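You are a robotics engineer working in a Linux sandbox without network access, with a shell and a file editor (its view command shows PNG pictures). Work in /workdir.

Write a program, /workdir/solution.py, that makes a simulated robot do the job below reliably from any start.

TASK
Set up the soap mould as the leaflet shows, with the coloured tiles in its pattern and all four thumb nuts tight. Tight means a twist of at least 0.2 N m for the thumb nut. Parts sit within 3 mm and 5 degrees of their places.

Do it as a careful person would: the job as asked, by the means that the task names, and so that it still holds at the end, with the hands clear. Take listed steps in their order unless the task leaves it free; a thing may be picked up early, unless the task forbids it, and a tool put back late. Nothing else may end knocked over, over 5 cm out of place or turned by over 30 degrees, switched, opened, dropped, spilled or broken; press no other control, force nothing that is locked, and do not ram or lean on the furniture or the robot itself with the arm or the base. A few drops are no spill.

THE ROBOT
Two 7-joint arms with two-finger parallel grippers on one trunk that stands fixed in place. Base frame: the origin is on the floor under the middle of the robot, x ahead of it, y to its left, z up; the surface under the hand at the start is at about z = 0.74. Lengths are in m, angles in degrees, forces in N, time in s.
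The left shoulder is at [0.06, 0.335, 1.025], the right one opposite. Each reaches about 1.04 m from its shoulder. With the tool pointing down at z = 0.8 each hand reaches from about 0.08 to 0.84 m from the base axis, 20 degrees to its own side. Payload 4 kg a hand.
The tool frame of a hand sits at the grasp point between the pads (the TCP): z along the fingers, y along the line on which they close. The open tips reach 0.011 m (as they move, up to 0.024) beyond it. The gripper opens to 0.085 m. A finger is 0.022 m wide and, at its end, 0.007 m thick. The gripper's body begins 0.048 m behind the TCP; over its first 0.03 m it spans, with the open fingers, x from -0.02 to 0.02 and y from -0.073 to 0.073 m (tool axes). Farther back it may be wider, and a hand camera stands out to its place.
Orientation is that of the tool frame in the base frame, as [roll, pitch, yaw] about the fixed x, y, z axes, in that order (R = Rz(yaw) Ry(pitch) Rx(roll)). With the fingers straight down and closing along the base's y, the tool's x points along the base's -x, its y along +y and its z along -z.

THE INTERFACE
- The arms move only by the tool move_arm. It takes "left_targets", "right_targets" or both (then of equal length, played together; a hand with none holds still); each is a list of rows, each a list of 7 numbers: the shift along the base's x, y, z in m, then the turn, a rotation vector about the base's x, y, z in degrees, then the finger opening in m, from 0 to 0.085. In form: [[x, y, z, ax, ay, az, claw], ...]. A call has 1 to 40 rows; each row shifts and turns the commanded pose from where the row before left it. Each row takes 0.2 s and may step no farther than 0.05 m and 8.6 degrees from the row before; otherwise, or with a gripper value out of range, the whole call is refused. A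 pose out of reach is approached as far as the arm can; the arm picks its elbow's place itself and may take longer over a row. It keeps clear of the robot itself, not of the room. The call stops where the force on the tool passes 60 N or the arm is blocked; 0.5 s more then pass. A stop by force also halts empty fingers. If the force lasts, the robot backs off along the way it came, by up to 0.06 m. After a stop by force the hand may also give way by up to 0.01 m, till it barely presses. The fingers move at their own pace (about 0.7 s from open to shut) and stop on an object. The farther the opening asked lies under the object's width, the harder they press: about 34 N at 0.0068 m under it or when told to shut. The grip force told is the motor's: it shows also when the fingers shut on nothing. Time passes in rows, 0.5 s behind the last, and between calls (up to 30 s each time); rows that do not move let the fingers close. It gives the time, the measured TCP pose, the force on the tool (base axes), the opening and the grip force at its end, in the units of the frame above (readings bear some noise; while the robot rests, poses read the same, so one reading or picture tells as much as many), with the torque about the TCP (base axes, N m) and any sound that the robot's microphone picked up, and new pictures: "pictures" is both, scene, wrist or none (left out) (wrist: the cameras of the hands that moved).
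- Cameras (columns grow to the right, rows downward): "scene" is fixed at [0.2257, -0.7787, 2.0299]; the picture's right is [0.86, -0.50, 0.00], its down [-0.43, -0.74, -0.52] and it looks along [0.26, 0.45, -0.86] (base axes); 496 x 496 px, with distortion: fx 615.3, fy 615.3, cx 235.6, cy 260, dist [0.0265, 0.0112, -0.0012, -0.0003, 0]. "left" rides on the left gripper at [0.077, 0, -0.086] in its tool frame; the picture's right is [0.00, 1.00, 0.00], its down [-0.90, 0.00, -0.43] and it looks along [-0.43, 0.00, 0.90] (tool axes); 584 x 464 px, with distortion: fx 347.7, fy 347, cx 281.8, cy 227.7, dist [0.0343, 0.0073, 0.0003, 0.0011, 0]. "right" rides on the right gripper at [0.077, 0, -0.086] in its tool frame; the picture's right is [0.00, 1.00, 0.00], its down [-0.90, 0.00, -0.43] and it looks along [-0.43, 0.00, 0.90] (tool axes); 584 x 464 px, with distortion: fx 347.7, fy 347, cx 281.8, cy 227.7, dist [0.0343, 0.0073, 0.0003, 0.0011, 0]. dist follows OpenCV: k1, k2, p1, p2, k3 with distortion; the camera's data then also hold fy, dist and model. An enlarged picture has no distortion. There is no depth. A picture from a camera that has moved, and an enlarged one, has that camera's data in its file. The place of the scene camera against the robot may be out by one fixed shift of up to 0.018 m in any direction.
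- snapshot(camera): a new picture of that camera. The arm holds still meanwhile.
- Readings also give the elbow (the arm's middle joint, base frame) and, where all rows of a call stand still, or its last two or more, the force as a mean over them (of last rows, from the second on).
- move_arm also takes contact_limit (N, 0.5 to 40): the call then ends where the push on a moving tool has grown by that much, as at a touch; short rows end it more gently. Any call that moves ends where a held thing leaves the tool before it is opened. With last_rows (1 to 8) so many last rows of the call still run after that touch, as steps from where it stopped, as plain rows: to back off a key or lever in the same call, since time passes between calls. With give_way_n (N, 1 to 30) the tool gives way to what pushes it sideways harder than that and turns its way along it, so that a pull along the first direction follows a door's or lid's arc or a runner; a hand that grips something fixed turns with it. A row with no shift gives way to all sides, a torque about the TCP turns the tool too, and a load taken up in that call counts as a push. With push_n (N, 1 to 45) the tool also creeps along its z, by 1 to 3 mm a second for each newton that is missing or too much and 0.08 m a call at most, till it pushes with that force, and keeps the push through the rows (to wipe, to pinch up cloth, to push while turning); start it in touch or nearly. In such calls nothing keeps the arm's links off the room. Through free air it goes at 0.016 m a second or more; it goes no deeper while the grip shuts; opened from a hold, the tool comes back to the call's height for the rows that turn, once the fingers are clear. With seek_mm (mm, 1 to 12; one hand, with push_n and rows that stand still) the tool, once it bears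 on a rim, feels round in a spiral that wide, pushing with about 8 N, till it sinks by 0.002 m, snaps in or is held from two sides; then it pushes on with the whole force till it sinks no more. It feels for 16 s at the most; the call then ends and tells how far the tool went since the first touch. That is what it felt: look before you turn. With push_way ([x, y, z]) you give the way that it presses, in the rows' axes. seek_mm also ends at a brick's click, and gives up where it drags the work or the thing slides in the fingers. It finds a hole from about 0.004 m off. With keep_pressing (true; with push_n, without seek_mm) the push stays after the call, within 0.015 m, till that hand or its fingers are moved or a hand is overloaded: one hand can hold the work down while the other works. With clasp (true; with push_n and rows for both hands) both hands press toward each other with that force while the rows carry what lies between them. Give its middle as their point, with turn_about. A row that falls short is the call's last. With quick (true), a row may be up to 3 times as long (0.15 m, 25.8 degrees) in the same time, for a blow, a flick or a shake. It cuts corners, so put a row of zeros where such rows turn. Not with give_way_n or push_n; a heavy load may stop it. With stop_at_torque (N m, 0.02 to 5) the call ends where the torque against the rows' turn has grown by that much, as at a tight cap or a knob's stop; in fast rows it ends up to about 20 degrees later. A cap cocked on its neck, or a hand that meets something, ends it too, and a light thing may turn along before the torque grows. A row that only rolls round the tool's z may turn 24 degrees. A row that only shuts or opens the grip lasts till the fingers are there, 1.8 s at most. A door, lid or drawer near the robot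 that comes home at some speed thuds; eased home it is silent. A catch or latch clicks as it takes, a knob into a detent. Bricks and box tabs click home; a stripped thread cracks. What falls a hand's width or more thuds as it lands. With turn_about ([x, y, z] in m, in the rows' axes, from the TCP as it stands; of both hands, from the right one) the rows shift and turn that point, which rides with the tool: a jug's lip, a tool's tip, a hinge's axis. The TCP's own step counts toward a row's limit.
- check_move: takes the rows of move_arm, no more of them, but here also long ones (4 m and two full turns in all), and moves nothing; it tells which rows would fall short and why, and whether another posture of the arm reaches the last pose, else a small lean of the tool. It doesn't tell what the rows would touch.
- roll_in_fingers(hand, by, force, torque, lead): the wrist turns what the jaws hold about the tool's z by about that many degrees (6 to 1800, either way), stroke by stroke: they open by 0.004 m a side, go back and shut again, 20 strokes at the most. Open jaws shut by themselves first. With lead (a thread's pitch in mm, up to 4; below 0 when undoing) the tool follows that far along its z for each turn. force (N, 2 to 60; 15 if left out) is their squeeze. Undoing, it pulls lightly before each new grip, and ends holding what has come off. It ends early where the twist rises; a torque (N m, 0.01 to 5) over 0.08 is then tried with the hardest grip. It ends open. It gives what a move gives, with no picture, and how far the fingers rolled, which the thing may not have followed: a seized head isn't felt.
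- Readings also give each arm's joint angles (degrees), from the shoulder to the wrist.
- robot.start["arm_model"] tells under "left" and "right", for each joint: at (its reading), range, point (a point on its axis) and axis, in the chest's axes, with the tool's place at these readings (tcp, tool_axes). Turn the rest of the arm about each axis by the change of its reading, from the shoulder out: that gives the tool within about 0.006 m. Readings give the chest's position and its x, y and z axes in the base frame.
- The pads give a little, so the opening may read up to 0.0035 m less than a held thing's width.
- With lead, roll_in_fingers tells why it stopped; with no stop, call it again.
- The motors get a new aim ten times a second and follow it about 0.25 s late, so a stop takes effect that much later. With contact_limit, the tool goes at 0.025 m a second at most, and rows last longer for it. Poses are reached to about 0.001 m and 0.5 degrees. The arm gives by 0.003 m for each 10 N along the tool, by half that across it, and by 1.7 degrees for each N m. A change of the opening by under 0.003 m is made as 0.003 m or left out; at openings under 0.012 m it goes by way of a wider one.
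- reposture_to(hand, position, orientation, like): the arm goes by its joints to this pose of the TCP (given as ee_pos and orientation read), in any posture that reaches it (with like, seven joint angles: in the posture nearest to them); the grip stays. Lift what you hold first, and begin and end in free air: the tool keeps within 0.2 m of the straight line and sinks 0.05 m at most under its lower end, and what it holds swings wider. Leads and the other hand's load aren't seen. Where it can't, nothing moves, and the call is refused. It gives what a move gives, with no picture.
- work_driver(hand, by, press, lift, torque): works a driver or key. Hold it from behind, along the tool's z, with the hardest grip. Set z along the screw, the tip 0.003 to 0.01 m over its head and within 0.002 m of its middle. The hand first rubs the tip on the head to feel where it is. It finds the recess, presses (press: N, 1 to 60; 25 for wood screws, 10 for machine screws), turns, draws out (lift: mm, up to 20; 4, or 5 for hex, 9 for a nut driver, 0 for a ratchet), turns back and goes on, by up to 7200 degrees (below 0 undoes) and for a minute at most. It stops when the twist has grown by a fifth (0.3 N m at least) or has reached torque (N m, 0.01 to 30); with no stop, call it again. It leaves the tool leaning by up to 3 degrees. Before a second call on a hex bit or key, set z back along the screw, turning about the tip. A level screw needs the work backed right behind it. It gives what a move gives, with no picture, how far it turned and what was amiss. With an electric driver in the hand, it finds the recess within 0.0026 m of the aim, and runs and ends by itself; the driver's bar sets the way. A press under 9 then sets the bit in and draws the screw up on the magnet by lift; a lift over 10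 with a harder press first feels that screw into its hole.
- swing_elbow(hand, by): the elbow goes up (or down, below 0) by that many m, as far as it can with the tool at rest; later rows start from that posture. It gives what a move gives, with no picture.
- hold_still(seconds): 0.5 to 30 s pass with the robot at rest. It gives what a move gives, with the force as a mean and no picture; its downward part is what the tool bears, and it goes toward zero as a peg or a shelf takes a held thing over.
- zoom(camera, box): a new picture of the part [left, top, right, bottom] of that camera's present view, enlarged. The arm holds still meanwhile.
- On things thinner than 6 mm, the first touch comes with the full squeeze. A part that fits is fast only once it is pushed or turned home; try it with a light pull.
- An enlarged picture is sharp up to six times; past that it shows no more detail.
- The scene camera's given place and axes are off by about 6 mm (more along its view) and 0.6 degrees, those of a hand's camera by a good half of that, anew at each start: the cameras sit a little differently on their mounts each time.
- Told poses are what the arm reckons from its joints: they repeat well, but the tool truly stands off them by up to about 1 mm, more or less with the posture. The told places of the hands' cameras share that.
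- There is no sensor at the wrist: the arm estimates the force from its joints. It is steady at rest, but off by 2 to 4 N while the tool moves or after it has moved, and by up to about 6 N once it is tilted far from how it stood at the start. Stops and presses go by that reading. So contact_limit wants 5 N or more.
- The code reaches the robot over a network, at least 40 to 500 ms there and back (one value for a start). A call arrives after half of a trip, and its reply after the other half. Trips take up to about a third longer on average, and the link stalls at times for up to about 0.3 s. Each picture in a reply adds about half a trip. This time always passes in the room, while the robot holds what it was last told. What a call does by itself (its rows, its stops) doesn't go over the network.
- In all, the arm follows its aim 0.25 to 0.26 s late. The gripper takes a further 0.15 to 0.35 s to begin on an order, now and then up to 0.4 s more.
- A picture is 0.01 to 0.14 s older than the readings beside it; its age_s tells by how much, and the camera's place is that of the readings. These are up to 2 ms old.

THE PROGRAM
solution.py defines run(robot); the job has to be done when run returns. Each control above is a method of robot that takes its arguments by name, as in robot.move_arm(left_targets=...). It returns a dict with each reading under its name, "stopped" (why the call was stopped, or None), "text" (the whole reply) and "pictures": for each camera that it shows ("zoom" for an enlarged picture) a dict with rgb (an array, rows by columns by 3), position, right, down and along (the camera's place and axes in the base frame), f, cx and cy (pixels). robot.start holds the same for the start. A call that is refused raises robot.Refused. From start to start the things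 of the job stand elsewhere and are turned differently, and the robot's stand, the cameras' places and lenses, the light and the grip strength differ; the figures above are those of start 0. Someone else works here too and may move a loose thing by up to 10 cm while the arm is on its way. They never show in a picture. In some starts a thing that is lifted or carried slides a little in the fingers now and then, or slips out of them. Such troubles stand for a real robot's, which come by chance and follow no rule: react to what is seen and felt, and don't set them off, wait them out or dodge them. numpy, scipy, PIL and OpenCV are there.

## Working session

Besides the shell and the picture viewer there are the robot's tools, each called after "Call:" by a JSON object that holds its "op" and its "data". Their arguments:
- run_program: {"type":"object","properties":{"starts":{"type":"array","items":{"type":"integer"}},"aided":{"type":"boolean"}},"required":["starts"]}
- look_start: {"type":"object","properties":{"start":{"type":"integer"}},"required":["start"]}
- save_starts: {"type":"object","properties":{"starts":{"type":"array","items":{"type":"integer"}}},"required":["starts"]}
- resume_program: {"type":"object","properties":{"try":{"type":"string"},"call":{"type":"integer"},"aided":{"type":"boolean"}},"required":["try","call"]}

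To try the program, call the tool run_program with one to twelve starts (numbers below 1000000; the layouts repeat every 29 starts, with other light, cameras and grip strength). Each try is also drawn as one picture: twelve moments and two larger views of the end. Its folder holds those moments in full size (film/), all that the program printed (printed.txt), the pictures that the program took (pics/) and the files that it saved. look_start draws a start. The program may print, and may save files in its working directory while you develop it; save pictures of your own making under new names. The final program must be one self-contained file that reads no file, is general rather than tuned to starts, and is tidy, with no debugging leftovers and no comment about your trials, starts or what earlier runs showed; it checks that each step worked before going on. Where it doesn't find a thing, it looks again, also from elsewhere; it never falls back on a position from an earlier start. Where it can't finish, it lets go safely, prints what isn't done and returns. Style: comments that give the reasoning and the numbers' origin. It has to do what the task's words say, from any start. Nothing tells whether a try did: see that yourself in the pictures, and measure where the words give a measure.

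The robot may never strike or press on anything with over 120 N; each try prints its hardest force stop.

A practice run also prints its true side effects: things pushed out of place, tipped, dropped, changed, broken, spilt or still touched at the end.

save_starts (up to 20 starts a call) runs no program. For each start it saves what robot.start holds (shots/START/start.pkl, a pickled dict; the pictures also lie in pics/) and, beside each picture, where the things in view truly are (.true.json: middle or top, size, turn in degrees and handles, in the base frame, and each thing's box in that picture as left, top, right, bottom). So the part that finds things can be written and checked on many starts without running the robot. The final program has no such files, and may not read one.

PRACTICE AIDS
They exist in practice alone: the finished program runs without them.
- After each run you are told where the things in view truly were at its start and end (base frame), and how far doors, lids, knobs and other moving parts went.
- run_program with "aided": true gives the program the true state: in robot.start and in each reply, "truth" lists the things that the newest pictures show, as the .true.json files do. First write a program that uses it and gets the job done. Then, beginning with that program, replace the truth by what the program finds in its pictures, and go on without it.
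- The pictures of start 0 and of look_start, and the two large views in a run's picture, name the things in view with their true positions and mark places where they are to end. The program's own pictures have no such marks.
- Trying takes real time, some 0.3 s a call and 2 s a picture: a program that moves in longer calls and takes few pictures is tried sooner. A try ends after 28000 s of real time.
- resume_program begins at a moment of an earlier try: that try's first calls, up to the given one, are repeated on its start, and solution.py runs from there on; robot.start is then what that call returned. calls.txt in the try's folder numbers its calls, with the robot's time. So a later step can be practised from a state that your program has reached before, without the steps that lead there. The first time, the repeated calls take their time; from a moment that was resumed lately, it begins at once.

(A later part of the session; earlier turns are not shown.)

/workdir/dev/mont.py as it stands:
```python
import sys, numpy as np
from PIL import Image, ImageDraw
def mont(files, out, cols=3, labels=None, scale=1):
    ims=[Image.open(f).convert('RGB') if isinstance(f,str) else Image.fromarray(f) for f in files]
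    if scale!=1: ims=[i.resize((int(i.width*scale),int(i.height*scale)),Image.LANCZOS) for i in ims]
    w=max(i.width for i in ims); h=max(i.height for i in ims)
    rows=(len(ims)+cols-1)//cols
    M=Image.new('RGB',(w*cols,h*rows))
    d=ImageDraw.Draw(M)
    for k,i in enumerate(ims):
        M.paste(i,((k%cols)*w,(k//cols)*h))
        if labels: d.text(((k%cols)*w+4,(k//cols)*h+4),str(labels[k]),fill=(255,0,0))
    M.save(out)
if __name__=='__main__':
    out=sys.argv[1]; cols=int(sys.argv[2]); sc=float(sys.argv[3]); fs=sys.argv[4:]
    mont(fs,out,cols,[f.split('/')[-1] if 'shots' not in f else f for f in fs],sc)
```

```bash
cd /workdir; cat src/70_job.py
```

```text
# --------------------------------------------------------------------- job

# Little sideways moves (mm, along and across the part) that feel for a pocket, a stud or a groove.
RING = [(1.6, 0), (0, 1.6), (-1.6, 0), (0, -1.6), (1.6, 0), (0, 0)]
CROSS = [(0, 1.5), (0, 0), (2.2, 0), (-2.2, 0), (0, 0), (0, -1.2), (0, 0)]
LINE = [(2.2, 0), (-2.2, 0), (0, 0)]
# Height over its seat at which a part meets the mould, how far aside it is landed, how it feels.
# A board that lands beside its grooves bears on both sides and is levelled by that.
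ENTRY = {SIDE: (50.3, 0, RING), END: (40, -2.5, CROSS), SHORT: (40, -2.5, CROSS), LONG: (40, 0, LINE),
         **{kind: (3, 0, RING) for kind in TILES.values()}}
SEAT = 14.7     # the deck as the boards feel it; the pockets are 3 deep


class Slot:
    """A place on the base for one part; its seats are the ways round in which that may sit."""

    def __init__(self, kind, x, y, z, yaws):
        self.kind, self.part, self.done = kind, None, False
        self.rolled = 0     # degrees that a nut has been turned by
        self.seats = [flat(x * MM, y * MM, z * MM, yaw) for yaw in yaws]

    def __str__(self):
        x, y = self.seats[0][:2, 3] / MM
        return f"{self.kind.name} at ({x:.0f}, {y:.0f}) mm on the base"


def slots(pattern):
    """All places in the order of the leaflet's steps."""
    return [*(Slot(TILES[colour], x, y, SEAT - 3, (90, -90)) for colour, (x, y) in zip(pattern, POCKETS)),
            Slot(SIDE, 0, 70, SEAT, [180]), Slot(SIDE, 0, -70, SEAT, [0]),
            *(Slot(END, x, 0, SEAT, (90, -90)) for x, width in GROOVES if width > 10),
            *(Slot(SHORT, x, 0, SEAT, (90, -90)) for x, width in GROOVES if width < 10),
            Slot(LONG, 0, 0, SEAT, (0, 180)),
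            *(Slot(NUT, x, y, SEAT + 40, range(0, 360, 90)) for x, y in STUDS)]


class Job(Hands):

    def __init__(self, robot):
        super().__init__(robot)
        self.slots = []

    def survey(self):
        views = []
        for arm in self.arms:
            views += self.sweep(arm)
            arm.calibrate(views[-3:])
        self.read_leaflet()
        missing = self.take_stock(views)
        for arm, (x, distance) in itertools.product(self.arms, ((0.5, 0.33), (0.66, 0.36))):
            if missing:
                note("missing", [kind.name for kind in missing])  #dev
                more = self.sweep(arm, x, distance)
                views += more
                missing = self.take_stock(more)
        if BASE in missing or RACK in missing:
            raise Trouble("the base or the rack is nowhere to be seen")
        self.map_ground(views)

    def read_leaflet(self):
        for place in ((0.62, -0.1, 1.08), (0.6, 0.08, 1.1), (0.68, -0.2, 1.06), (0.58, 0.0, 1.02)):
            view = self.look_from(self.arms[1], frame(place, leaning(0, (30, 0))))
            card = find_card(view)
            pattern = card is not None and read_pattern(view, card)
            if pattern:
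                self.card, self.slots = moved(card, CARD), slots(pattern)
                return
        raise Trouble("the leaflet cannot be read")

    def sight_base(self, views, hidden=()):
        """Measure the base anew in some views; the parts on it count as well."""
        held = [arm.part for arm in self.arms]
        loose = [b for p in self.parts if p.seat is None and p not in held for b in p.solids]
        T, share, count = fit(views, self.mould(), self.base.pose, spread((3, 3, 1), (0, 0, 1)), [*hidden, *loose])
        note("base", S(gap(self.base.pose, T)), share, count)  #dev
        if share < 0.6:
            self.base.state = "moved"
            raise Trouble("the base is no longer where it was")
        self.set_base(T)

    def find_base(self):
        """Look for the base round where it was: by its colour, then by its edges alone."""
        views, old, mould = self.circle(self.base.middle, 0.4), self.base.pose, self.mould()
        masks = self.masks(BASE, views, self.base, *(p for p in self.parts if p.seat is not None))
        found = propose(masks, BASE.outline, np.eye(3), lambda points: self.inland(points) > 0)
        # The base looks the same both ways round, and it cannot have turned that far.
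        starts = [T @ flat(0, 0, 0, 180 * round(heading(inv(T) @ old) / 180)) for T, _, _ in found[:3]]
        starts += [old @ flat(x, y, 0, yaw) for x, y, yaw in itertools.product(*[(0, -0.06, 0.06)] * 2, (0, -16, 16))]
        for T in starts:
            for mm, degrees in ((35, 9), (6, 2)):
                T, share, _ = fit(views, mould, T, spread((mm, mm, 0), (0, 0, degrees)))
            note("base?", S(gap(old, T)), share)  #dev
            if share > 0.7:
                self.set_base(T)
                self.base.state = "known"
                return
        raise Trouble("the base is nowhere to be seen")

    def slide_base(self):
        """Slide the base by two of its studs until the hands can work all over it."""
        slide = self.best_slide()
        if slide is None:
            raise Trouble("there is no room to slide the base nearer")
        shift, tools, swept, in_way = slide
        note("===== slide", shift, [str(p) for p in in_way])  #dev
        if in_way:
            return self.relay(in_way[0], (), swept)
        holds, hands = [inv(self.base.pose) @ tool for tool in tools], []
        try:
            for arm, hold in zip(self.arms, holds):
                self.travel(arm, raised(self.base.pose @ hold), STUD + 2 * PLAY, alone=not hands)
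                self.sight_base([arm.look()], hands)
                arm.aim = arm.pose
                arm.go(self.base.pose @ hold, contact_limit=10)
                arm.grip(0.0)
                note("stud", arm.opening, S(gap(self.base.pose @ hold, arm.pose)))  #dev
                if abs(arm.opening - STUD) > 2 * MM:
                    raise Trouble("the stud is not between the fingers")
                hands += moved(arm.pose, hand_boxes(STUD))
            # The base slides at about 8 N; much more means that it has met something.
            start, n = arm.pose, int(np.ceil(norm(shift) / 0.004))
            for count in np.diff([*range(0, n, 40), n]):
                rows = [[*map(float, shift / n), 0, 0, 0, 0.0]] * count
                if arm.link.call("move_arm", left_targets=rows, right_targets=rows, contact_limit=25)["stopped"]:
                    break
            self.set_base(shifted(self.base.pose, (arm.pose - start)[:3, 3] * (1, 1, 0)))
            note("slid", (arm.pose - start)[:3, 3] * 1e3, [a.reading("contact_force") for a in self.arms])  #dev
        finally:
            for arm in self.arms:
                arm.aim = arm.pose
                arm.grip(STUD + 2 * PLAY)
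            for arm in self.arms:
                arm.move(raised(shifted(arm.pose, UP * 0.06)))
        self.park(self.arms[0])
        self.sight_base([arm.look()])

    def advance(self, slot):
        """Take the next step toward filling a slot."""
        if slot.part is not None:
            return self.tighten(slot)
        loose = [p for p in self.parts if p.kind is slot.kind and p.seat is None]
        if not loose:
            return self.parts.append(Part(slot.kind, self.rack.pose, "moved"))
        ways = self.fitting_grips(loose[0], slot)
        if self.shortfall(self.base.pose) > 0.008 and (slot.kind is NUT or not ways):
            return self.slide_base()
        if not ways:
            raise Trouble("no hand has room at the seat")
        picks = [(self.best_pick(p, ways) if p.upright else None, p) for p in loose]
        best, part = min(picks, key=lambda pick: (pick[0] or (1000 + (not pick[1].upright),))[0])
        if part.state == "seen" and (part.kind is END or not part.upright or levelled(part.kind, part.pose)[1]):
            return self.inspect(part)
        if not part.upright:
            passing = self.passing_grips(part)
            best = self.best_pick(part, passing)
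            if best is None:
                return self.relay(part, passing)
        elif best is None:
            return self.relay(part, ways)
        _, arm, grip = best
        self.pick(arm, part, grip)
        if not grip.proper:
            arm = self.hand_over(arm)
        effort, seat = self.fitting(arm, part, arm.way, slot)
        if effort == np.inf:
            return self.set_aside(arm, ways)
        (self.set_on_stud if part.kind is NUT else self.insert)(arm, seat)
        self.let_go(arm, 5 * MM)
        part.state = "fallen"       # until it is seen to sit right
        if part.kind is not NUT and not self.confirm(arm, part, seat):
            raise Trouble(f"the {part} does not sit right")
        part.seat, part.pose, part.state = seat, self.base.pose @ seat, "known"
        slot.part, slot.done = part, part.kind is not NUT

    def height(self, arm, seat):
        """How high the held part is over its seat."""
        return (inv(self.base.pose @ seat) @ arm.pose @ arm.held)[2, 3]

    def hover(self, arm, seat, height, aside=0.0):
        """Look at seat and part from above, then hold the part still over the seat; returns the view."""
        kind = arm.part.kind
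        self.travel(arm, raised(self.base.pose @ seat @ inv(arm.held), arm.load))
        view, T = arm.look(), arm.pose @ arm.held
        if kind.tile or kind is NUT:
            # A round boss may squeeze along the pads, and any part may have slid down in them.
            seen, share, _ = fit([view], kind.shape, T, spread((6, 0.5, 9), (0, 5, 3)) if kind.tile else spread((4, 4, 9), 0))
            note("in hand", S(gap(T, seen)), share)  #dev
            if kind is NUT and abs(gap(T, seen)[2]) < 4 * MM:
                # One view tells a nut's depth only by its size, which is less sure than the grip.
                seen, share, _ = fit([view], kind.shape, T, spread((4, 4, 0.5), 0))
            if share > 0.6:
                arm.held = inv(arm.pose) @ seen
        self.sight_base([view], moved(arm.pose, arm.load, 2 * MM))
        arm.aim = arm.pose
        arm.settle(self.base.pose @ seat @ frame((0, aside * MM, height)) @ inv(arm.held))
        return view

    def insert(self, arm, seat):
        """Bring the held tile or board down into its seat, feeling for it; it stays in the fingers."""
        kind = arm.part.kind
        entry, aside, pattern = ENTRY[kind]
        entry *= MM

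        def lower(to, step, limit):
            return bool(arm.go(shifted(arm.aim, UP * (to - self.height(arm, seat))), step=step, contact_limit=limit))

        for width in (1.0, 1.7):
            # A part that has slid hangs lower than reckoned, by up to 16 mm.
            self.hover(arm, seat, entry + 0.018, aside)
            over = arm.aim
            touched = lower(entry - 0.0035, 0.0015, 7)
            note("land", touched, (self.height(arm, seat) - entry) * 1e3, arm.reading("contact_force"))  #dev
            # The arm gives 0.3 mm for each N: 2.5 mm too deep keep it pressing with about 8 N.
            middle = frame((*over[:2, 3], arm.aim[2, 3] - 0.0025 * touched), over[:3, :3])
            axes = (self.base.pose @ seat)[:3, :3]
            arm.go(middle, *(shifted(middle, axes @ (width * x, width * y - aside, -1.5 * (k + 1) / len(pattern)) * MM)
                             for k, (x, y) in enumerate(pattern)), step=0.0011)
            note("swept", (self.height(arm, seat) - entry) * 1e3, (arm.pose[2, 3] - arm.aim[2, 3]) * 1e3, arm.reading("contact_force"))  #dev
            if kind.tile:
                return
            touched = lower(0.004, 0.004, 10) or lower(-0.004, 0.0015, 10)
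            note("bottom", touched, self.height(arm, seat) * 1e3, arm.reading("contact_force"))  #dev
            # A board that is held up stands 20 mm high or more.
            if self.height(arm, seat) < 0.018:
                if kind in (SIDE, END):
                    # The play is taken out outward, which leaves the most room for what comes between.
                    outward = self.base.pose[:3, :3] @ unit(seat[:3, 3] * (1, 1, 0))
                    arm.go(shifted(arm.aim, outward * 0.0018 + UP * 0.003 * (not touched)), step=0.001)
                return
        raise Trouble(f"the {kind.name} does not go in")

    def set_on_stud(self, arm, seat):
        """Bring the held nut down to the start of the thread; it stays in the fingers."""
        def shows_at(view):
            tool = view.pose @ inv(arm.mount)
            return (inv(tool) @ fit([view], NUT.shape, tool @ arm.held, spread((6, 6, 8), 0))[0])[2, 3]

        # The nut meets the stud's tip 10 mm over its seat, and the thread at 5 mm.
        view = self.hover(arm, seat, 0.024)
        arm.go(shifted(arm.aim, UP * (0.003 - self.height(arm, seat))), step=0.0015, contact_limit=7)
        note("land", self.height(arm, seat) * 1e3, arm.reading("contact_force"))  #dev
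        if self.height(arm, seat) < 0.0065:
            return
        arm.go(rest=1, push_n=8, seek_mm=4)
        # The push may have driven the nut up between the pads.
        risen = max(0.0, shows_at(view) - shows_at(arm.look()))
        note("sought", self.height(arm, seat) * 1e3, risen * 1e3, S(gap(self.base.pose @ seat @ inv(arm.held), arm.pose)))  #dev
        if self.height(arm, seat) + risen < 0.0075:
            return
        # If the thread has caught after all, a pull takes up a corner of the mould, some 10 N.
        down = arm.pose
        arm.go(shifted(down, UP * 0.008), step=0.002, rest=2)
        if arm.reading("contact_force")[2] > -7:
            raise Trouble("the nut does not go on")
        arm.go(down, step=0.002)

    def sits(self, views, part, seat):
        """Whether some views show a part in its seat, well within the 3 mm and 5 degrees allowed."""
        self.sight_base(views, moved(self.base.pose @ seat, [part.kind.hull], 3 * MM))
        place = self.base.pose @ seat
        doubt = spread(2, 2 * (part.kind is not NUT))
        T, share, count = fit(views, part.kind.shape, place, doubt, self.screens(part), wide=False)
        note("seated", part, S(gap(place, T)), share, count)  #dev
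        return share > 0.75 and (np.abs(gap(place, T)) < spread(2.3, 3)).all()

    def confirm(self, arm, part, seat):
        """See whether a part that was just let go sits right."""
        place = self.base.pose @ seat
        middle, views = put(place, part.kind.hull[0][:3, 3]), [arm.look()]
        if not part.kind.tile:
            # The camera has looked along the board; its height shows only from aside.
            across = unit(np.cross(views[0].eye - middle, UP))
            poses = sorted(self.lookouts(arm, middle, 0.26), key=lambda T: abs(arm.wound(T) - arm.wound_now) / 4000
                           - min(0.12, abs(((T @ LENS)[:3, 3] - middle) @ across)))
            views += [self.look_from(arm, T) for T in poses[:1]]
        return self.sits(views, part, seat) or self.sits(self.circle(middle, 0.26), part, seat)

    def wring(self, arm, tool):
        """Turn a nut on with the hardest grip; returns whether it proved tight.

        The wrist's torque reading swings by about 0.1 N m, so a single stop at 0.3 proves
        little, but three do. The last strokes go on until the pads slip or 0.45 is read."""
        def stroke(limit):
            arm.aim = arm.pose
            arm.move(tool, rest=1)
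            arm.grip(0.0)
            stopped = arm.go(*(tool @ frame(rot=turn("z", a)) for a in range(3, 37, 3)), stop_at_torque=limit)
            arm.grip(NUT.width + 2 * PLAY)
            note("stroke", limit, bool(stopped))  #dev
            return bool(stopped)

        stops = []
        while stops.count(True) < 3:
            stops.append(stroke(0.3))
            if stops.count(False) == 3:
                return False
        for _ in range(3):
            stroke(0.45)
        return True

    def tighten(self, slot):
        """Turn a nut that stands on its stud down until it is tight."""
        nut = slot.part
        ways = self.fitting_grips(nut, slot)
        if not ways:
            raise Trouble("no hand has room at the nut")
        _, arm, grip = ways[0]
        nut.seat = self.fitting(arm, nut, grip, slot)[1]
        note("===== tighten", arm.hand)  #dev
        self.travel(arm, raised(self.base.pose @ nut.seat @ grip.tool), grip.opening)
        self.sight_base([arm.look()], moved(np.eye(4), nut.bulk, 5 * MM))
        try:
            self.close_on(arm, nut, grip, UP)
        except Trouble:
            slot.part, nut.seat, nut.state = None, None, "fallen"
            raise
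        arm.part, tool, tight = None, nut.pose @ grip.tool, False
        arm.grip(grip.opening)
        for _ in range(6):
            # The hand follows the thread down by up to 2.5 mm, and its tips must stay off the side.
            arm.aim = arm.pose
            arm.settle(frame(tool[:3, 3] + 0.0025 * UP, leaning(twist_and_lean(arm.pose)[0])), 0.6 * MM)
            reply = arm.link.call("roll_in_fingers", hand=arm.hand, by=900, force=15, torque=0.25, lead=1.0)
            slot.rolled += reply["fingers rolled"]
            note("rolled", reply["fingers rolled"], bool(reply["stopped"]), S(gap(tool, arm.pose)))  #dev
            # It takes six turns; after that a weak grip may slip without the rise being felt.
            if (reply["stopped"] or slot.rolled > 2400) and (tight := self.wring(arm, tool)):
                break
        arm.aim = arm.pose
        arm.move(raised(shifted(arm.aim, UP * 0.06)), rest=1)
        slot.done = self.confirm(arm, nut, nut.seat) and tight
        if not slot.done:
            raise Trouble("the nut is not tight yet")

    def recover(self):
        """Empty the hands, and find what is not where it was."""
        for arm in self.arms:
            arm.untangle()
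            if arm.part is not None:
                self.set_aside(arm)
        if self.base.state == "moved":
            self.find_base()
        for part in self.parts:
            if part.state in ("moved", "fallen"):
                self.find_again(part)

    def fill(self, slot):
        troubles = 0
        for _ in range(25):
            try:
                self.recover()
                self.advance(slot)
            except Trouble as trouble:
                print(f"{slot}: {trouble}")
                note("TROUBLE", trouble)  #dev
                troubles += 1
            if slot.done:
                return
            if troubles > 6:
                break
        raise Trouble(f"the {slot} could not be fitted")

    def finish(self):
        """Leave the hands empty and clear of the work."""
        for arm in self.arms:
            with contextlib.suppress(Trouble):
                if arm.part is not None:
                    self.set_aside(arm)
            with contextlib.suppress(Trouble):
                if arm.part is not None:
                    arm.go(shifted(arm.pose, -UP * 0.3), step=0.005, contact_limit=8)
                    self.let_go(arm)
            with contextlib.suppress(Trouble):
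                self.park(arm)


def run(robot):
    job = Job(robot)
    try:
        job.survey()
        for slot in job.slots:
            checkpoint(job)  #dev
            job.fill(slot)
        print("The mould is set up and its nuts are tight.")
    except Trouble as trouble:
        print(f"Given up: {trouble}.")
        print("Not done:", "; ".join(str(slot) for slot in job.slots if not slot.done) or "all of it")
    finally:
        job.finish()
```

```bash
cd /workdir; cat src/20_parts.py src/40_scene.py
```

```text
# ------------------------------------------------------------------- parts
# Sizes in mm, measured on close pictures of the kit. Each part has its origin in the
# middle of its foot, x along its length and z up; the fingers close along its y.

TABLE = 0.74
DECK = 14.0                     # top of the base
RIM = DECK + 40.0               # top of the boards that stand on it
STUDS = [(x, y) for x in (-110.0, 110.0) for y in (-72.5, 72.5)]
STUD_TOP = 65.0
STUD = 6 * MM
POCKETS = [(x, y) for y in (31.0, -31.0) for x in (-69.0, -23.0, 23.0, 69.0)]
GROOVES = [(-95.4, 11.0), (-46.0, 5.0), (0.0, 5.0), (46.0, 5.0), (95.4, 11.0)]   # place, width
COLOURS = ("pink", "yellow", "green", "blue")


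def base_shape():
    shape = Shape(6)
    shape.loop(rectangle(131.15, 91.1), DECK)
    shape.loop(rectangle(132, 92), 0, wall=1)
    shape.solid((-131.1, -91.1, 0), (131.1, 91.1, DECK - 3.5))
    for x, y in POCKETS:
        shape.loop(rectangle(21.5, 29.55, x, y), DECK)
        shape.loop(rectangle(21.5, 29.55, x, y), DECK - 3.4, wall=-1)
    for x, y in STUDS:
        shape.ring(x, y, STUD_TOP, 2, n=12)
        shape.post(x, y, RIM + 1, STUD_TOP - 2, 2.9)
    return shape


def side_shape():
    shape = Shape(5)
    notches = [(x + k * width / 2, y) for x, width in GROOVES[::-1]
               for k, y in ((1, 10), (1, 5), (-1, 5), (-1, 10))]
    shape.prism([(-120, -10), (120, -10), (120, 10), *notches, (-120, 10)], 0, 40)
    shape.solid((-120, -10, 0), (120, 5, 40))
    ends = [120, *(x for x, y in notches if y == 10), -120]
    for a, b in zip(ends[::2], ends[1::2]):
        shape.solid((a, 4, 0), (b, 10, 40))
    for x in (-110, 110):
        shape.ring(x, -2.5, 40, 3.6, n=12)
    return shape


def board_shape(length, thickness, slots=(), upward=True):
    """A board 40 high; its slots are 5 wide and 20 deep, with a bevel of 2 at the mouth."""
    shape = Shape(4, slack=2.2)     # seen edge-on, its upper and lower edges run together
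    level = (lambda z: z) if upward else (lambda z: 40 - z)
    cuts = [(x + dx, z) for x in slots[::-1]
            for dx, z in ((4.5, 40), (2.5, 38), (2.5, 20), (-2.5, 20), (-2.5, 38), (-4.5, 40))]
    a, t = length / 2, thickness / 2
    outline = [(-a, 0), (a, 0), (a, 40), *cuts, (-a, 40)]
    shape.prism([(x, level(z)) for x, z in outline], -t, t, axis=1)
    # Only its ends tell where it is along its length, so their outline gets more points.
    for x, z in itertools.product((-a, a), (0, 40)):
        shape.line((x, 0.7 - t, z), (x, t - 0.7, z), (-x * z, 0, 0), t / 4)
    shape.solid((-a, -t, level(0)), (a, t, level(20)))
    ends = [-a, *(x + dx for x in slots for dx in (-2.5, 2.5)), a]
    for x0, x1 in zip(ends[::2], ends[1::2]):
        shape.solid((x0, -t, level(0)), (x1, t, level(40)))
    return shape


def tile_shape(colour):
    """A plate with a boss on it; each colour has a boss of its own form."""
    shape = Shape(3)
    shape.prism(rectangle(28, 20), 0, 7.2)
    shape.solid((-28, -20, 0), (28, 20, 7.2))
    if colour in ("yellow", "green"):
        a, b = (11.8, 11.8) if colour == "yellow" else (19.7, 10.3)
        shape.ring(0, 0, 18.2, a, b)
        shape.ring(0, 0, 7.2, a, b, wall=1)
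        core = 0.7 * a, 0.7 * b
    else:
        hexagon = [(-11.2, -9.6), (11.2, -9.6), (19.8, 0), (11.2, 9.6), (-11.2, 9.6), (-19.8, 0)]
        corners = np.array(hexagon) if colour == "pink" else rectangle(17.7, 10)
        shape.loop(corners, 18.2)
        shape.loop(corners, 7.2, wall=1)
        core = np.abs(corners[0])
    shape.solid((-core[0], -core[1], 7), (*core, 18.2))
    return shape


NUT_HEIGHT = 15.0


def nut_shape():
    """A knurled head, 26 across and 10 high, on a collar."""
    shape = Shape(3, slack=2.6)     # brass blooms where it glares
    shape.ring(0, 0, NUT_HEIGHT, 12.55, n=32)
    for z, radius, n in ((5, 12.6, 32), (NUT_HEIGHT, 3.35, 24), (0, 3.35, 24), (0, 6.5, 24)):
        shape.ring(0, 0, z, radius, n=n)
    # Four crossed boxes stand for the round head.
    for angle in range(0, 180, 45):
        shape.boxes += moved(flat(0, 0, 0, angle), [box((-11.5, -4.8, 5), (11.5, 4.8, NUT_HEIGHT))])
    shape.solid((-4.5, -4.5, 0), (4.5, 4.5, 6))
    return shape


def rack_shape():
    shape = Shape(6)
    shape.prism(rectangle(82, 114.5), 0, 8)
    shape.solid((-82, -114.5, 0), (82, 114.5, 8))
    for x in (-13, 67):
        shape.solid((x - 6, -114.5, 8), (x + 6, 114.5, 18))
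    for y in (-68, 68):
        shape.solid((-80, y - 11, 8), (-58, y + 11, 18))
    return shape


class Kind:
    """A sort of part: its size, edges and colour, and how it is gripped.

    flips: the axes about which a half turn gives the same outline but another pose;
    width: between the pads; depth: of the finger tips under its top;
    offsets: places along its length where it may be gripped."""

    def __init__(self, name, size, shape, tint, flips="", width=0, depth=0, offsets=(0, -23, 23)):
        self.name, self.shape, self.tint = name, shape, tint
        self.size, self.offsets = np.array(size) * MM, np.array(offsets) * MM
        self.width, self.depth = width * MM, depth * MM
        self.hull = box((-size[0] / 2, -size[1] / 2, 0), (size[0] / 2, size[1] / 2, size[2]))
        self.flips = [np.eye(4), *(self.spun(axis, 180) for axis in flips)]
        self.tile = tint in COLOURS
        corners = rectangle(size[0] / 2, size[1] / 2)
        if tint == "brass":
            corners = [turn("z", a)[:2, 0] * size[0] / 2 for a in range(0, 360, 45)]
        self.outline = Outline(corners, 0, 7.2 if self.tile else size[2])

    def spun(self, axis, degrees):
        """A turn about the part's middle."""
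        return self.hull[0] @ frame(rot=turn(axis, degrees)) @ inv(self.hull[0])


BASE = Kind("base", (264, 184, DECK), base_shape(), "white")
RACK = Kind("rack", (164, 229, 8), rack_shape(), "brown")
SIDE = Kind("grooved side", (240, 20, 40), side_shape(), "wood", "z", 20, 22)
END = Kind("end board", (129, 10, 40), board_shape(129, 10), "wood", "", 10, 22)
SHORT = Kind("short divider", (129, 4, 40), board_shape(129, 4, (0,)), "white", "x", 4, 22)
# The long divider is gripped between two slots, since the short ones pass through these.
LONG = Kind("long divider", (179, 4, 40), board_shape(179, 4, (-46, 0, 46), False), "white", "x",
            4, 20, (-23, 23))
NUT = Kind("thumb nut", (26, 26, NUT_HEIGHT), nut_shape(), "brass", "x", 26, 12.5, (0,))
TILES = {colour: Kind(f"{colour} tile", (56, 40, 18.5), tile_shape(colour), colour, "x", width, 10, (0,))
         for colour, width in zip(COLOURS, (20, 24, 21, 20))}
KIT = [SIDE] * 2 + [END] * 2 + [SHORT] * 3 + [LONG] + [*TILES.values()] * 2 + [NUT] * 4
SLOTS = [(LONG, flat(-0.069, 0, 0.008, 90)), *((SHORT, flat(0.027, y, 0.008, 0)) for y in (-0.084, -0.042, 0))]


class Part:
    """A thing on the table. seat is its pose on the base once it is fitted.

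    state: "seen" from afar, "known" from close by, "moved" or "fallen" if it has to be found again."""

    def __init__(self, kind, pose, state="seen"):
        self.kind, self.pose, self.seat, self.state = kind, pose, None, state

    def __str__(self):
        return self.kind.name

    @property
    def middle(self):
        return put(self.pose, self.kind.hull[0][:3, 3])

    @property
    def upright(self):
        return self.pose[2, 2] > 0.7

    @property
    def solids(self):
        return moved(self.pose, self.kind.shape.boxes)

    @property
    def bulk(self):
        """The boxes that a hand has to keep clear of."""
        if self.kind is BASE:
            studs = [box((x - 3, y - 3, 0), (x + 3, y + 3, STUD_TOP)) for x, y in STUDS]
            return moved(self.pose, [self.kind.hull, *studs])
        if self.kind is RACK or self.kind.tile:
            return self.solids
        return moved(self.pose, [self.kind.hull])


# ------------------------------------------------------------------- scene

# The part of the table that the arms can work on, in cells of 1 cm.
CELLS = np.stack([*np.meshgrid(np.arange(0.2, 1.0, 0.01), np.arange(-0.8, 0.8, 0.01), indexing="ij"),
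                  np.full((80, 160), TABLE)], -1)
ON_FACE = turn("x", 90)


def table_tone(views):
    """The table's tone in a camera: the commonest one in the middle of the work area."""
    spots = CELLS[28:64, 20:140].reshape(-1, 3)
    tones = np.concatenate([sample(v.own_tone, v.pixels(spots[v.sees(spots)])) for v in views])
    tone = np.median(tones, 0)
    for _ in range(3):
        apart = np.abs(tones - tone)[:, :2].max(1)
        tone = np.median(tones[apart <= max(0.05, apart.min())], 0)
    return tone


def sliding(T, mm, degrees, else_=0):
    """The doubt of a pose that may have slid and turned on the table; else_ is that of height and tilt."""
    upright = np.arange(3) == np.abs(T[2, :3]).argmax()
    return spread(np.where(upright, else_, mm), np.where(upright, degrees, else_))


def levelled(kind, T):
    """A pose set level on the table or the rack if it nearly lies so, and whether it does not."""
    k = np.abs(T[2, :3]).argmax()
    spin = np.cross(T[:3, k] * np.sign(T[2, k]), UP)
    centre, half = kind.hull
    middle = (T @ centre)[:3, 3]
    for floor in (TABLE, TABLE + RACK.size[2]):
        if norm(spin) < np.radians(2.5) and abs(middle[2] - half[k] - floor) < 3 * MM:
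            rot = Rotation.from_rotvec(spin).as_matrix() @ T[:3, :3]
            return frame((*middle[:2], floor + half[k]), rot) @ inv(centre), False
    return T, True


class Scene:
    """What is known of the things on the table, and how they are found in views."""

    def __init__(self):
        self.parts, self.base, self.rack, self.card = [], None, None, []
        self.ground = np.zeros(CELLS.shape[:2])       # distance to the table's rim or a strange thing

    def things(self, *but):
        return [p for p in (self.base, self.rack, *self.parts) if p is not None and p not in but]

    def obstacles(self, point, *but, within=0.36):
        near = [p for p in self.things(*but) if norm(p.middle - point) < within]
        return moved(np.eye(4), self.card, 8 * MM) + [b for p in near for b in p.bulk]

    def screens(self, *but):
        """The boxes that may hide an edge."""
        return [b for p in self.things(*but) for b in moved(np.eye(4), p.solids, -0.15 * MM)]

    def mould(self):
        return BASE.shape.joined([(p.kind.shape, p.seat) for p in self.parts if p.seat is not None])

    def set_base(self, T):
        self.base.pose = T
        for p in self.parts:
            if p.seat is not None:
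                p.pose = T @ p.seat

    def map_ground(self, views):
        spots = CELLS.reshape(-1, 3)
        known = np.zeros(len(spots), bool)
        for p in self.things():
            known |= (np.abs(put(inv(p.pose @ p.kind.hull[0]), spots)) < p.kind.hull[1] + 0.025).all(1)
        bare = np.zeros(len(spots), bool)
        for view in views:
            bare |= view.sees(spots) & (sample(tinted(view.tone, None), view.pixels(spots)) < 0)
        bare, known = bare.reshape(CELLS.shape[:2]), known.reshape(CELLS.shape[:2])
        # The table's front rim runs across the robot: its rows are the ones that are mostly bare.
        table = ndimage.binary_closing(bare | known, iterations=2)
        table[:np.argmax((bare | known)[:, 30:130].mean(1) > 0.7)] = False
        labels, _ = ndimage.label(table)
        table = ndimage.binary_fill_holes(labels == np.bincount(labels[table]).argmax())
        self.ground = ndimage.distance_transform_edt(table) * 0.01

    def inland(self, points):
        """How far points lie inside the free part of the table."""
        at = (np.asarray(points)[..., :2] - CELLS[0, 0, :2]) / 0.01
        return ndimage.map_coordinates(self.ground, np.moveaxis(at, -1, 0), order=1)

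    def masks(self, kind, views, *but):
        """Each view with where it shows the kind's colour; 0 where a known thing is in the way."""
        known = self.things(*but)
        alike = {"brass": ("brass", "yellow", "wood")}.get(kind.tint, (kind.tint,))
        tall = [b for p in known if p.kind not in (BASE, RACK) for b in p.bulk]
        same = [b for p in known if p.kind.tint in alike for b in moved(np.eye(4), p.bulk, 2 * MM)]
        masks = []
        for view in views:
            mask = tinted(view.tone, kind.tint)
            if kind.tint in ("wood", "brass") and self.rack is not None:
                # The rack's hue lies close to that of shaded wood, which then counts for less.
                mask[view.covered(self.rack.solids) & (view.tone[..., 2] < -0.2) & (mask > 0)] *= 0.3
            mask[view.covered(tall) & (mask < 0) | view.covered(same + self.card)] = 0
            masks.append((view, mask))
        return masks

    def sharpen(self, kind, views, T, *but, flips=(np.eye(4),), doubt=4, count=2):
        """Fit a thing to the edges in the views nearest to it; returns pose and share.

        What lies level on the table or the rack is held so; all else is free to tilt."""
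        middle = put(T, kind.hull[0][:3, 3])
        views = sorted((v for v in views if v.sees(middle[None], margin=5)[0]),
                       key=lambda v: norm(v.eye - middle))[:count] or views
        fits = []
        for flip in flips:
            start, free = levelled(kind, T @ flip)
            for _ in range(1 + free):
                doubts = sliding(start, doubt, 4, 4 * (free or count > 2))
                pose, share, edges = fit(views, kind.shape, start, doubts, self.screens(*but))
                start, free = levelled(kind, pose)
            # A way round that shows few edges must not win just because these few all match.
            fits.append((edges * (share - 0.5), start, share))
        note("    flips", kind.name, [round(f[2], 2) for f in fits])  #dev
        return max(fits, key=lambda f: f[0])[1:]

    def find(self, kind, views, *but, near=None, fallen=False):
        """The pose of a thing of a kind that is not known yet, or None."""
        def allowed(points):
            inside = ((points > CELLS[0, 0]) & (points < CELLS[-1, -1]))[:, :2].all(1)
            return inside if near is None else inside & (np.hypot(*(points - near)[:, :2].T) < 0.3)

        # The ways to lie (rotation, lift, tilt): boards may rest on the rack, a fallen part on anything.
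        rests = {END: [(np.eye(3), 0.008, 7), (ON_FACE, 0.018, 12)], SHORT: [(np.eye(3), 0.008, 0)],
                 LONG: [(np.eye(3), 0.008, 0)]}.get(kind, [(np.eye(3), 0, 0)])
        flips = [flip for flip in kind.flips if fallen or flip[2, 2] > 0]
        if fallen:
            rests = [(rest, *play) for rest in (np.eye(3), ON_FACE) for play in ((0, 0), (0.06, 30))]
        masks = self.masks(kind, views, *but)
        found = [(good - lift, T) for rest, lift, tilt in rests
                 for T, good, _ in propose(masks, kind.outline, rest, allowed, lift, tilt)]
        # No two things take up the same room.
        known = [b for p in self.things(self.rack, *but) for b in p.solids]
        found = sorted((f for f in found if clearance(moved(f[1], kind.shape.boxes), known) > -5 * MM),
                       key=lambda f: -f[0])
        fits = [(good, *self.sharpen(kind, views, T, *but, flips=flips))
                for good, T in found[:3] if good > max(0.4, found[0][0] - 0.12)]
        good, T, share = max(fits, key=lambda f: f[0] + f[2], default=(0, None, 0))
        note("  found", kind.name, good, share, T is None or T[:3, 3])  #dev
        return T if good + share > 1.3 else None

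    def take_stock(self, views):
        """Look for all that is still missing in the views; returns the kinds that are left."""
        if self.base is None:
            T = self.find(BASE, views)
            self.base = None if T is None else Part(BASE, T)
        if self.rack is None and (T := self.find(RACK, views)) is not None:
            # The rack's plate looks the same both ways round; the dividers in its slots do not.
            ways = [[(kind, *self.sharpen(kind, views, R @ slot, doubt=3)) for kind, slot in SLOTS]
                    for R in (T, T @ RACK.spun("z", 180))]
            k = np.argmax([sum(share for *_, share in way) for way in ways])
            note("  rack", [[round(w[2], 2) for w in way] for way in ways])  #dev
            self.rack = Part(RACK, T @ RACK.spun("z", 180 * k))
            self.parts += [Part(kind, pose) for kind, pose, share in ways[k] if share > 0.65]
        for kind in self.missing():
            if kind in self.missing() and (T := self.find(kind, views)) is not None:
                self.parts.append(Part(kind, T))
        return self.missing() + [BASE] * (self.base is None) + [RACK] * (self.rack is None)

    def missing(self):
        left = list(KIT)
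        for part in self.parts:
            if part.kind in left:
                left.remove(part.kind)
        return left
```

```bash
cd /workdir; cat dev/harness.py dev/mk dev/st.py dev/t_cal2.py dev/lg dev/pv.py; ls runs/024_start56 | head -30; ls runs/
```

```text
# ---- dev harness
import pickle as _pickle, time as _time
class _Spy:
    def __init__(s,robot):
        s._r=robot; s.start=robot.start; s.Refused=robot.Refused; s.n=0; s.f=open('calls.log','w'); s.last=dict(robot.start); s.tag=''
        _pickle.dump(dict(robot.start),open('start.pkl','wb'))
    def __getattr__(s,name):
        def f(**k):
            r=getattr(s._r,name)(**k); s.n+=1; s.last.update(r)
            h='left' if ('left_targets' in k or k.get('hand')=='left' or k.get('camera')=='left') else 'right'
            o={a:(b if not a.endswith('targets') else len(b)) for a,b in k.items()}
            L=s.last
            s.f.write(f"{s.n} t={L['time_s']} {name} {o} -> {L[h+'_ee_pos']} {L[h+'_orientation']} F{L[h+'_contact_force']} T{L[h+'_ft_torque']} w{L[h+'_grip_width']} g{L[h+'_grip_force']} q7={L[h+'_joint angles'][6]} {r.get('stopped') or ''}")
            ex={a:b for a,b in r.items() if a not in s.start and a not in('truth',) and 'allow a turn' not in a}
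            s.f.write(f" {ex if ex else ''}\n"); s.f.flush()
            for c,p in r.get('pictures',{}).items():
                p=dict(p); p['hand']=h; p['r']={a:b for a,b in L.items() if a not in('pictures','text','arm_model')}
                p['png']=cv2.imencode('.png',p.pop('rgb'))[1]
                _pickle.dump(p,open(f'p{s.n:04d}.pkl','wb'))
            return r
        return f
def S(d): return np.round(np.asarray(d)*[1e3,1e3,1e3,57.3,57.3,57.3],2)
_run=run
_spy=None
def note(*a):
    _spy.f.write('   # '+' '.join(str(np.round(x,2 if np.abs(x).max()>1.2 or np.size(x)==3 else 4).tolist() if isinstance(x,(np.ndarray,np.floating,float)) else x) for x in a)+'\n'); _spy.f.flush()
def run(robot):
    global _spy
    _spy=_Spy(robot); t=_time.time()
    try: _run(_spy)
    finally: note('real time',_time.time()-t)
class _P(_pickle.Pickler):
    def persistent_id(s,o):
        if isinstance(o,Kind): return ('k',o.name)
        if isinstance(o,Link): return ('l',)
        if isinstance(o,type) and globals().get(o.__name__) is o and o.__name__ in ('Scene','Planner','Arm','Part','View','Grip','Shape','Job','Slot','Hands'): return ('c',o.__name__)
def checkpoint(b):
    with open(f'state{_spy.n:04d}.pkl','wb') as f: _P(f).dump(b)
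    note('checkpoint',_spy.n)
def restore(robot,path):
    link=Link(robot)
    class U(_pickle.Unpickler):
        def persistent_load(s,p):
            if p[0]=='l': return link
            if p[0]=='c': return globals()[p[1]]
            return [k for k in (BASE,RACK,SIDE,END,SHORT,LONG,NUT,*TILES.values()) if k.name==p[1]][0]
    return U(open(path,'rb')).load()
#!/bin/sh
cd /workdir; cat src/[0-8]*.py "$@" dev/harness.py > solution.py; python -m py_compile solution.py && rm -rf __pycache__
import lib
from lib import *
class _Rb:
    def __init__(s,d): s.start=pickle.load(open(d+'/start.pkl','rb'))
def rdir(r): return glob.glob(f'/workdir/runs/{r.replace("_","_start")}*')[0]
def state(r,n):
    d=rdir(r); f=max(f for f in glob.glob(d+'/state*.pkl') if int(f[-8:-4])<=n); link=Link(_Rb(d))
    class U(pickle.Unpickler):
        def persistent_load(s,p):
            if p[0]=='l': return link
            if p[0]=='c': return getattr(lib,p[1])
            return [k for k in (BASE,RACK,SIDE,END,SHORT,LONG,NUT,*TILES.values()) if k.name==p[1]][0]
    return U(open(f,'rb')).load()
def pic(r,n,job):
    f=f'{rdir(r)}/p{n:04d}.pkl'; h=pickle.load(open(f,'rb'))['hand']; a=job.arms[h=='right']
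    v=load(f,a.mount); v.table=a.table; return v
def save(ims,cols=2,names=None,scale=1): mont(ims,'/workdir/dev/v/a.png',cols,names or ['']*len(ims),scale)
from st import *
import copy
def own(r,h):
    fs=sorted(glob.glob(rdir(r)+'/p*.pkl'))[:7]; vs=[v for v in map(load,fs) if v.hand==h][:3]
    w=pickle.load(open(fs[2 if h=='left' else 5],'rb'))['r'][h+'_grip_width']
    for v in vs: v.pose,v.fingers=LENS,()
    return vs,w
if __name__=='__main__':
  for r,h in (('024_77','right'),('024_64','left'),('024_75','left'),('024_57','right')):
    vs,w=own(r,h); pads=pad_shape(w); print(r,w)
    for dz in (-8,0,8):
        T=frame(LENS[:3,2]*dz*MM)
        for doubt in (spread((9, 9, 14), 1.3), spread(2, 1)): T=fit(vs,pads,T,doubt)[0]
        o=[]
        for k in range(3):
            T,s,n=fit(vs,pads,T,spread(2,1),wide=False); o.append(S(gap(LENS,inv(T)@LENS))[2])
        print('  ',dz,round(s,2),S(gap(LENS,inv(T)@LENS)),o)
    if r=='024_64':
        v=vs[0]; im=draw(v,[(pads,T)],4); cv2.imwrite('v/a.png',np.clip(np.hstack([im[1000:1700,200:850],im[1000:1700,1450:2100]])[...,::-1]*1.8,0,255).astype(np.uint8))
#!/bin/sh
# lg run_start from to
awk -v a=$2 -v b=$3 '/^[0-9]/{n=$1} n>=a&&n<=b' /workdir/runs/$(echo $1 | sed s/_/_start/)/calls.log | grep -v '# settle' | sed -e "s/ {'left_mean.*//; s/ {'taken.*//; s/ {'stopped.*//; s/_targets//; s/move_arm //; s/ T\[[^]]*\]//; s/; the commanded.*//; s/'//g; s/ q7=[-0-9.]*//" | cut -c1-${4:-170}
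# pv.py run:n1,n2 run:a-b ... : montage of saved pictures
from lib import *
ims=[];names=[]
for arg in sys.argv[1:]:
    r,a=arg.split(':'); d=glob.glob(f'/workdir/runs/{r.replace("_","_start")}*')[0]
    fs=sorted(glob.glob(d+'/p*.pkl'))
    if '-' in a: lo,hi=map(int,a.split('-')); fs=[f for f in fs if lo<=int(f[-8:-4])<=hi]
    else: fs=[f for f in fs if str(int(f[-8:-4])) in a.split(',')]
    ims+=[cv2.imdecode(pickle.load(open(f,'rb'))['png'],1) for f in fs]; names+=[r+':'+f[-8:-4] for f in fs]
mont(ims,'/workdir/dev/v/a.png',3 if len(ims)<7 else 4,names,scale=1 if len(ims)<4 else .75)
calls.log
calls.txt
film
film.png
p0003.pkl
p0005.pkl
p0007.pkl
p0010.pkl
p0012.pkl
p0014.pkl
p0016.pkl
p0018.pkl
p0024.pkl
p0032.pkl
p0035.pkl
p0041.pkl
p0050.pkl
p0052.pkl
p0058.pkl
p0064.pkl
p0066.pkl
p0074.pkl
p0076.pkl
p0079.pkl
p0081.pkl
p0087.pkl
p0096.pkl
p0099.pkl
p0105.pkl
p0113.pkl
003_start0
004_start0
005_start0
006_start0
007_start0
008_start29
008_start30
008_start31
008_start32
008_start33
008_start34
008_start35
008_start36
008_start37
008_start38
008_start39
008_start40
009_start61
009_start65
009_start72
010_start0
011_start0
012_start0
013_start0
014_start0
015_start0
016_start0
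017_start0
018_start0
019_start41
019_start42
019_start43
019_start44
019_start45
019_start46
019_start47
019_start48
019_start49
019_start50
019_start51
019_start52
020_start29
020_start35
020_start44
020_start49
021_start53
021_start54
021_start55
021_start58
021_start71
021_start73
022_start53
022_start55
023_start55
024_start56
024_start57
024_start59
024_start60
024_start62
024_start64
024_start67
024_start68
024_start74
024_start75
024_start77
024_start78
```

```bash
cd /workdir; grep -n "TROUBLE\|=====\|inspect\|found" runs/024_start56/calls.log | tail -50 | cut -c1-200; cd dev; ls ../runs/024_start56/p*.pkl | tail -30 | xargs -n1 basename | tr '\n' ' '; cat lib.py
```

```text
21:   #   found base 0.9217 0.971 [0.58, -0.09, 0.74]
23:   #   found rack 0.7642 0.9534 [0.6, 0.23, 0.74]
35:   #   found grooved side 0.8303 0.9741 [0.4, 0.27, 0.74]
37:   #   found grooved side 0.7242 0.9837 [0.48, 0.2, 0.74]
39:   #   found end board 0.8993 0.9966 [0.72, 0.31, 0.74]
42:   #   found end board 0.6367 1.0 [0.45, 0.2, 0.74]
45:   #   found pink tile 0.8877 0.9863 [0.55, -0.56, 0.74]
48:   #   found yellow tile 0.9228 0.9739 [0.55, -0.39, 0.74]
51:   #   found green tile 0.9228 0.9341 [0.66, -0.36, 0.74]
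54:   #   found blue tile 0.9074 0.9891 [0.43, -0.39, 0.74]
56:   #   found pink tile 0.8853 0.9583 [0.6, -0.28, 0.74]
58:   #   found yellow tile 0.8886 0.9852 [0.51, -0.48, 0.74]
60:   #   found green tile 0.8065 1.0 [0.4, -0.48, 0.74]
62:   #   found blue tile 0.8881 0.9416 [0.44, -0.31, 0.74]
66:   #   found thumb nut 0.8946 1.0 [0.68, -0.44, 0.74]
70:   #   found thumb nut 0.8635 1.0 [0.67, -0.52, 0.74]
73:   #   found thumb nut 0.8687 0.9868 [0.61, -0.61, 0.74]
75:   #   found thumb nut 0.7692 1.0 [0.81, -0.49, 0.74]
77:   # ===== pick yellow tile right 0 True 0.024
107:   # ===== pick blue tile right 0 True 0.02
140:   # ===== pick green tile right 0 True 0.021
166:   # ===== pick pink tile right 0 True 0.02
175:   # TROUBLE the pink tile is not between the fingers
188:   #   found pink tile 0.9225 0.9539 [0.51, -0.31, 0.74]
189:   # ===== pick pink tile right 0 True 0.02
220:   # ===== pick pink tile right 0 True 0.02
262:   # ===== pick green tile right 0 True 0.021
295:   # ===== pick blue tile right 0 True 0.02
331:   # ===== pick yellow tile right 0 True 0.024
362:   # ===== pick grooved side left 0 True 0.02
394:   # TROUBLE no hand can bring the grooved side to where it is needed
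404:   #   found grooved side 0.8501 0.9432 [0.48, 0.2, 0.74]
405:   # TROUBLE no hand can bring the grooved side to where it is needed
415:   #   found grooved side 0.7612 0.9136 [0.48, 0.2, 0.74]
416:   # TROUBLE no hand can bring the grooved side to where it is needed
426:   #   found grooved side 0.7884 0.9477 [0.48, 0.2, 0.74]
427:   # TROUBLE no hand can bring the grooved side to where it is needed
437:   #   found grooved side 0.82 0.9136 [0.48, 0.2, 0.74]
438:   # TROUBLE no hand can bring the grooved side to where it is needed
448:   #   found grooved side 0.7371 0.9114 [0.48, 0.2, 0.74]
449:   # TROUBLE no hand can bring the grooved side to where it is needed
461:   #   found grooved side 0.8039 0.9068 [0.48, 0.2, 0.74]
462:   # TROUBLE no hand can bring the grooved side to where it is needed
p0146.pkl p0152.pkl p0154.pkl p0156.pkl p0159.pkl p0161.pkl p0167.pkl p0176.pkl p0179.pkl p0185.pkl p0194.pkl p0196.pkl p0198.pkl p0200.pkl p0203.pkl p0205.pkl p0207.pkl p0210.pkl p0212.pkl p0214.pkl p0217.pkl p0219.pkl p0221.pkl p0224.pkl p0226.pkl p0228.pkl p0231.pkl p0234.pkl p0236.pkl p0239.pkl import glob,pickle,sys,os
for _f in sorted(glob.glob('/workdir/src/[0-8]*.py')): exec(compile(open(_f).read(),_f,'exec'))
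sys.path.insert(0,'/workdir/dev')
from mont import mont
def load(f,mount=LENS):
    p=pickle.load(open(f,'rb'))
    if 'png' in p: p['rgb']=cv2.imdecode(p['png'],1)
    r=p['r']; h=p['hand']; w=r[h+'_grip_width']; tool=frame(r[h+'_ee_pos'],Rotation.from_euler('xyz',r[h+'_orientation'],degrees=True).as_matrix())
    v=View(p,tool@mount,moved(tool,hand_boxes(w)[:8],.5*MM)); v.r=r; v.hand=h; v.opening=w; v.tool=tool
    v.told=frame(p['position'],np.c_[p['right'],p['down'],p['along']])
    return v
def note(*a): pass
def S(d): return show(d)
def draw(v,items,sc=2,others=(),img=None):
    im=cv2.resize(v.rgb.astype(np.uint8),None,fx=sc,fy=sc,interpolation=cv2.INTER_CUBIC) if img is None else img
    for sh,T in items:
        P,D=sh.shown(v,T,others)
        for u in v.pixels(put(T,P)):
            cv2.circle(im,(int(round(((u[0]+.5)*sc-.5)*16)),int(round(((u[1]+.5)*sc-.5)*16))),14,(255,0,0),-1,cv2.LINE_AA,4)
    return im
def bundle(obs,make,x0,sig,iters=(4,3,2,1.5,1,1),verbose=True,names=None):
    """obs: list of views; make(x)-> list per view of (shape,T,camera pose). shape point count must be constant in x"""
    x=np.array(x0,float); sig=np.array(sig,float)
    for win in iters:
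        cur=make(x); data=[]
        for v,(sh,T,cam) in zip(obs,cur):
            v.pose=cam; pr=Probe(v,sh,T,(),10)
            idx=[np.argmin(np.abs(sh.points-p).sum(1)) for p in pr.P]
            ok=np.array([np.abs(sh.points[i]-p).sum()<1e-9 for i,p in zip(idx,pr.P)])
            pl,w=pr.peaks(np.zeros(len(pr.P)),win); data.append((pr,np.array(idx),pl,w*ok))
        def res(y,raw=False):
            out=[]
            for v,(sh,T,cam),(pr,idx,pl,w) in zip(obs,make(y*sig+x0),data):
                e=((v.pixels(put(T,sh.points[idx]),cam)-pr.at)*pr.normal).sum(1)-pl
                out.append(e*np.sqrt(w) if not raw else e[w>0.3])
            return out if raw else np.concatenate(out+[y*0.5])
        s=least_squares(res,(x-x0)/sig,loss='cauchy',f_scale=win*0.6,diff_step=None,max_nfev=8)
        x=s.x*sig+x0
    if verbose: print('med|res|',[round(float(np.median(np.abs(e))),2) for e in res(s.x,True)])
    for v,(sh,T,cam) in zip(obs,make(x)): v.pose=cam
    return x

np.set_printoptions(suppress=True,linewidth=200)
def show(d): return (np.asarray(d)*[1e3,1e3,1e3,57.3,57.3,57.3]).round(2)
def calib(vs):
    class A: pass
    a=A(); a.mount=LENS; a.opening=vs[0].opening; Arm.calibrate(a,vs); return a.mount,0
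```

```bash
cd /workdir/dev; python pv.py 024_56:196,198,200,203,205,207
```

```text
(no output)
```

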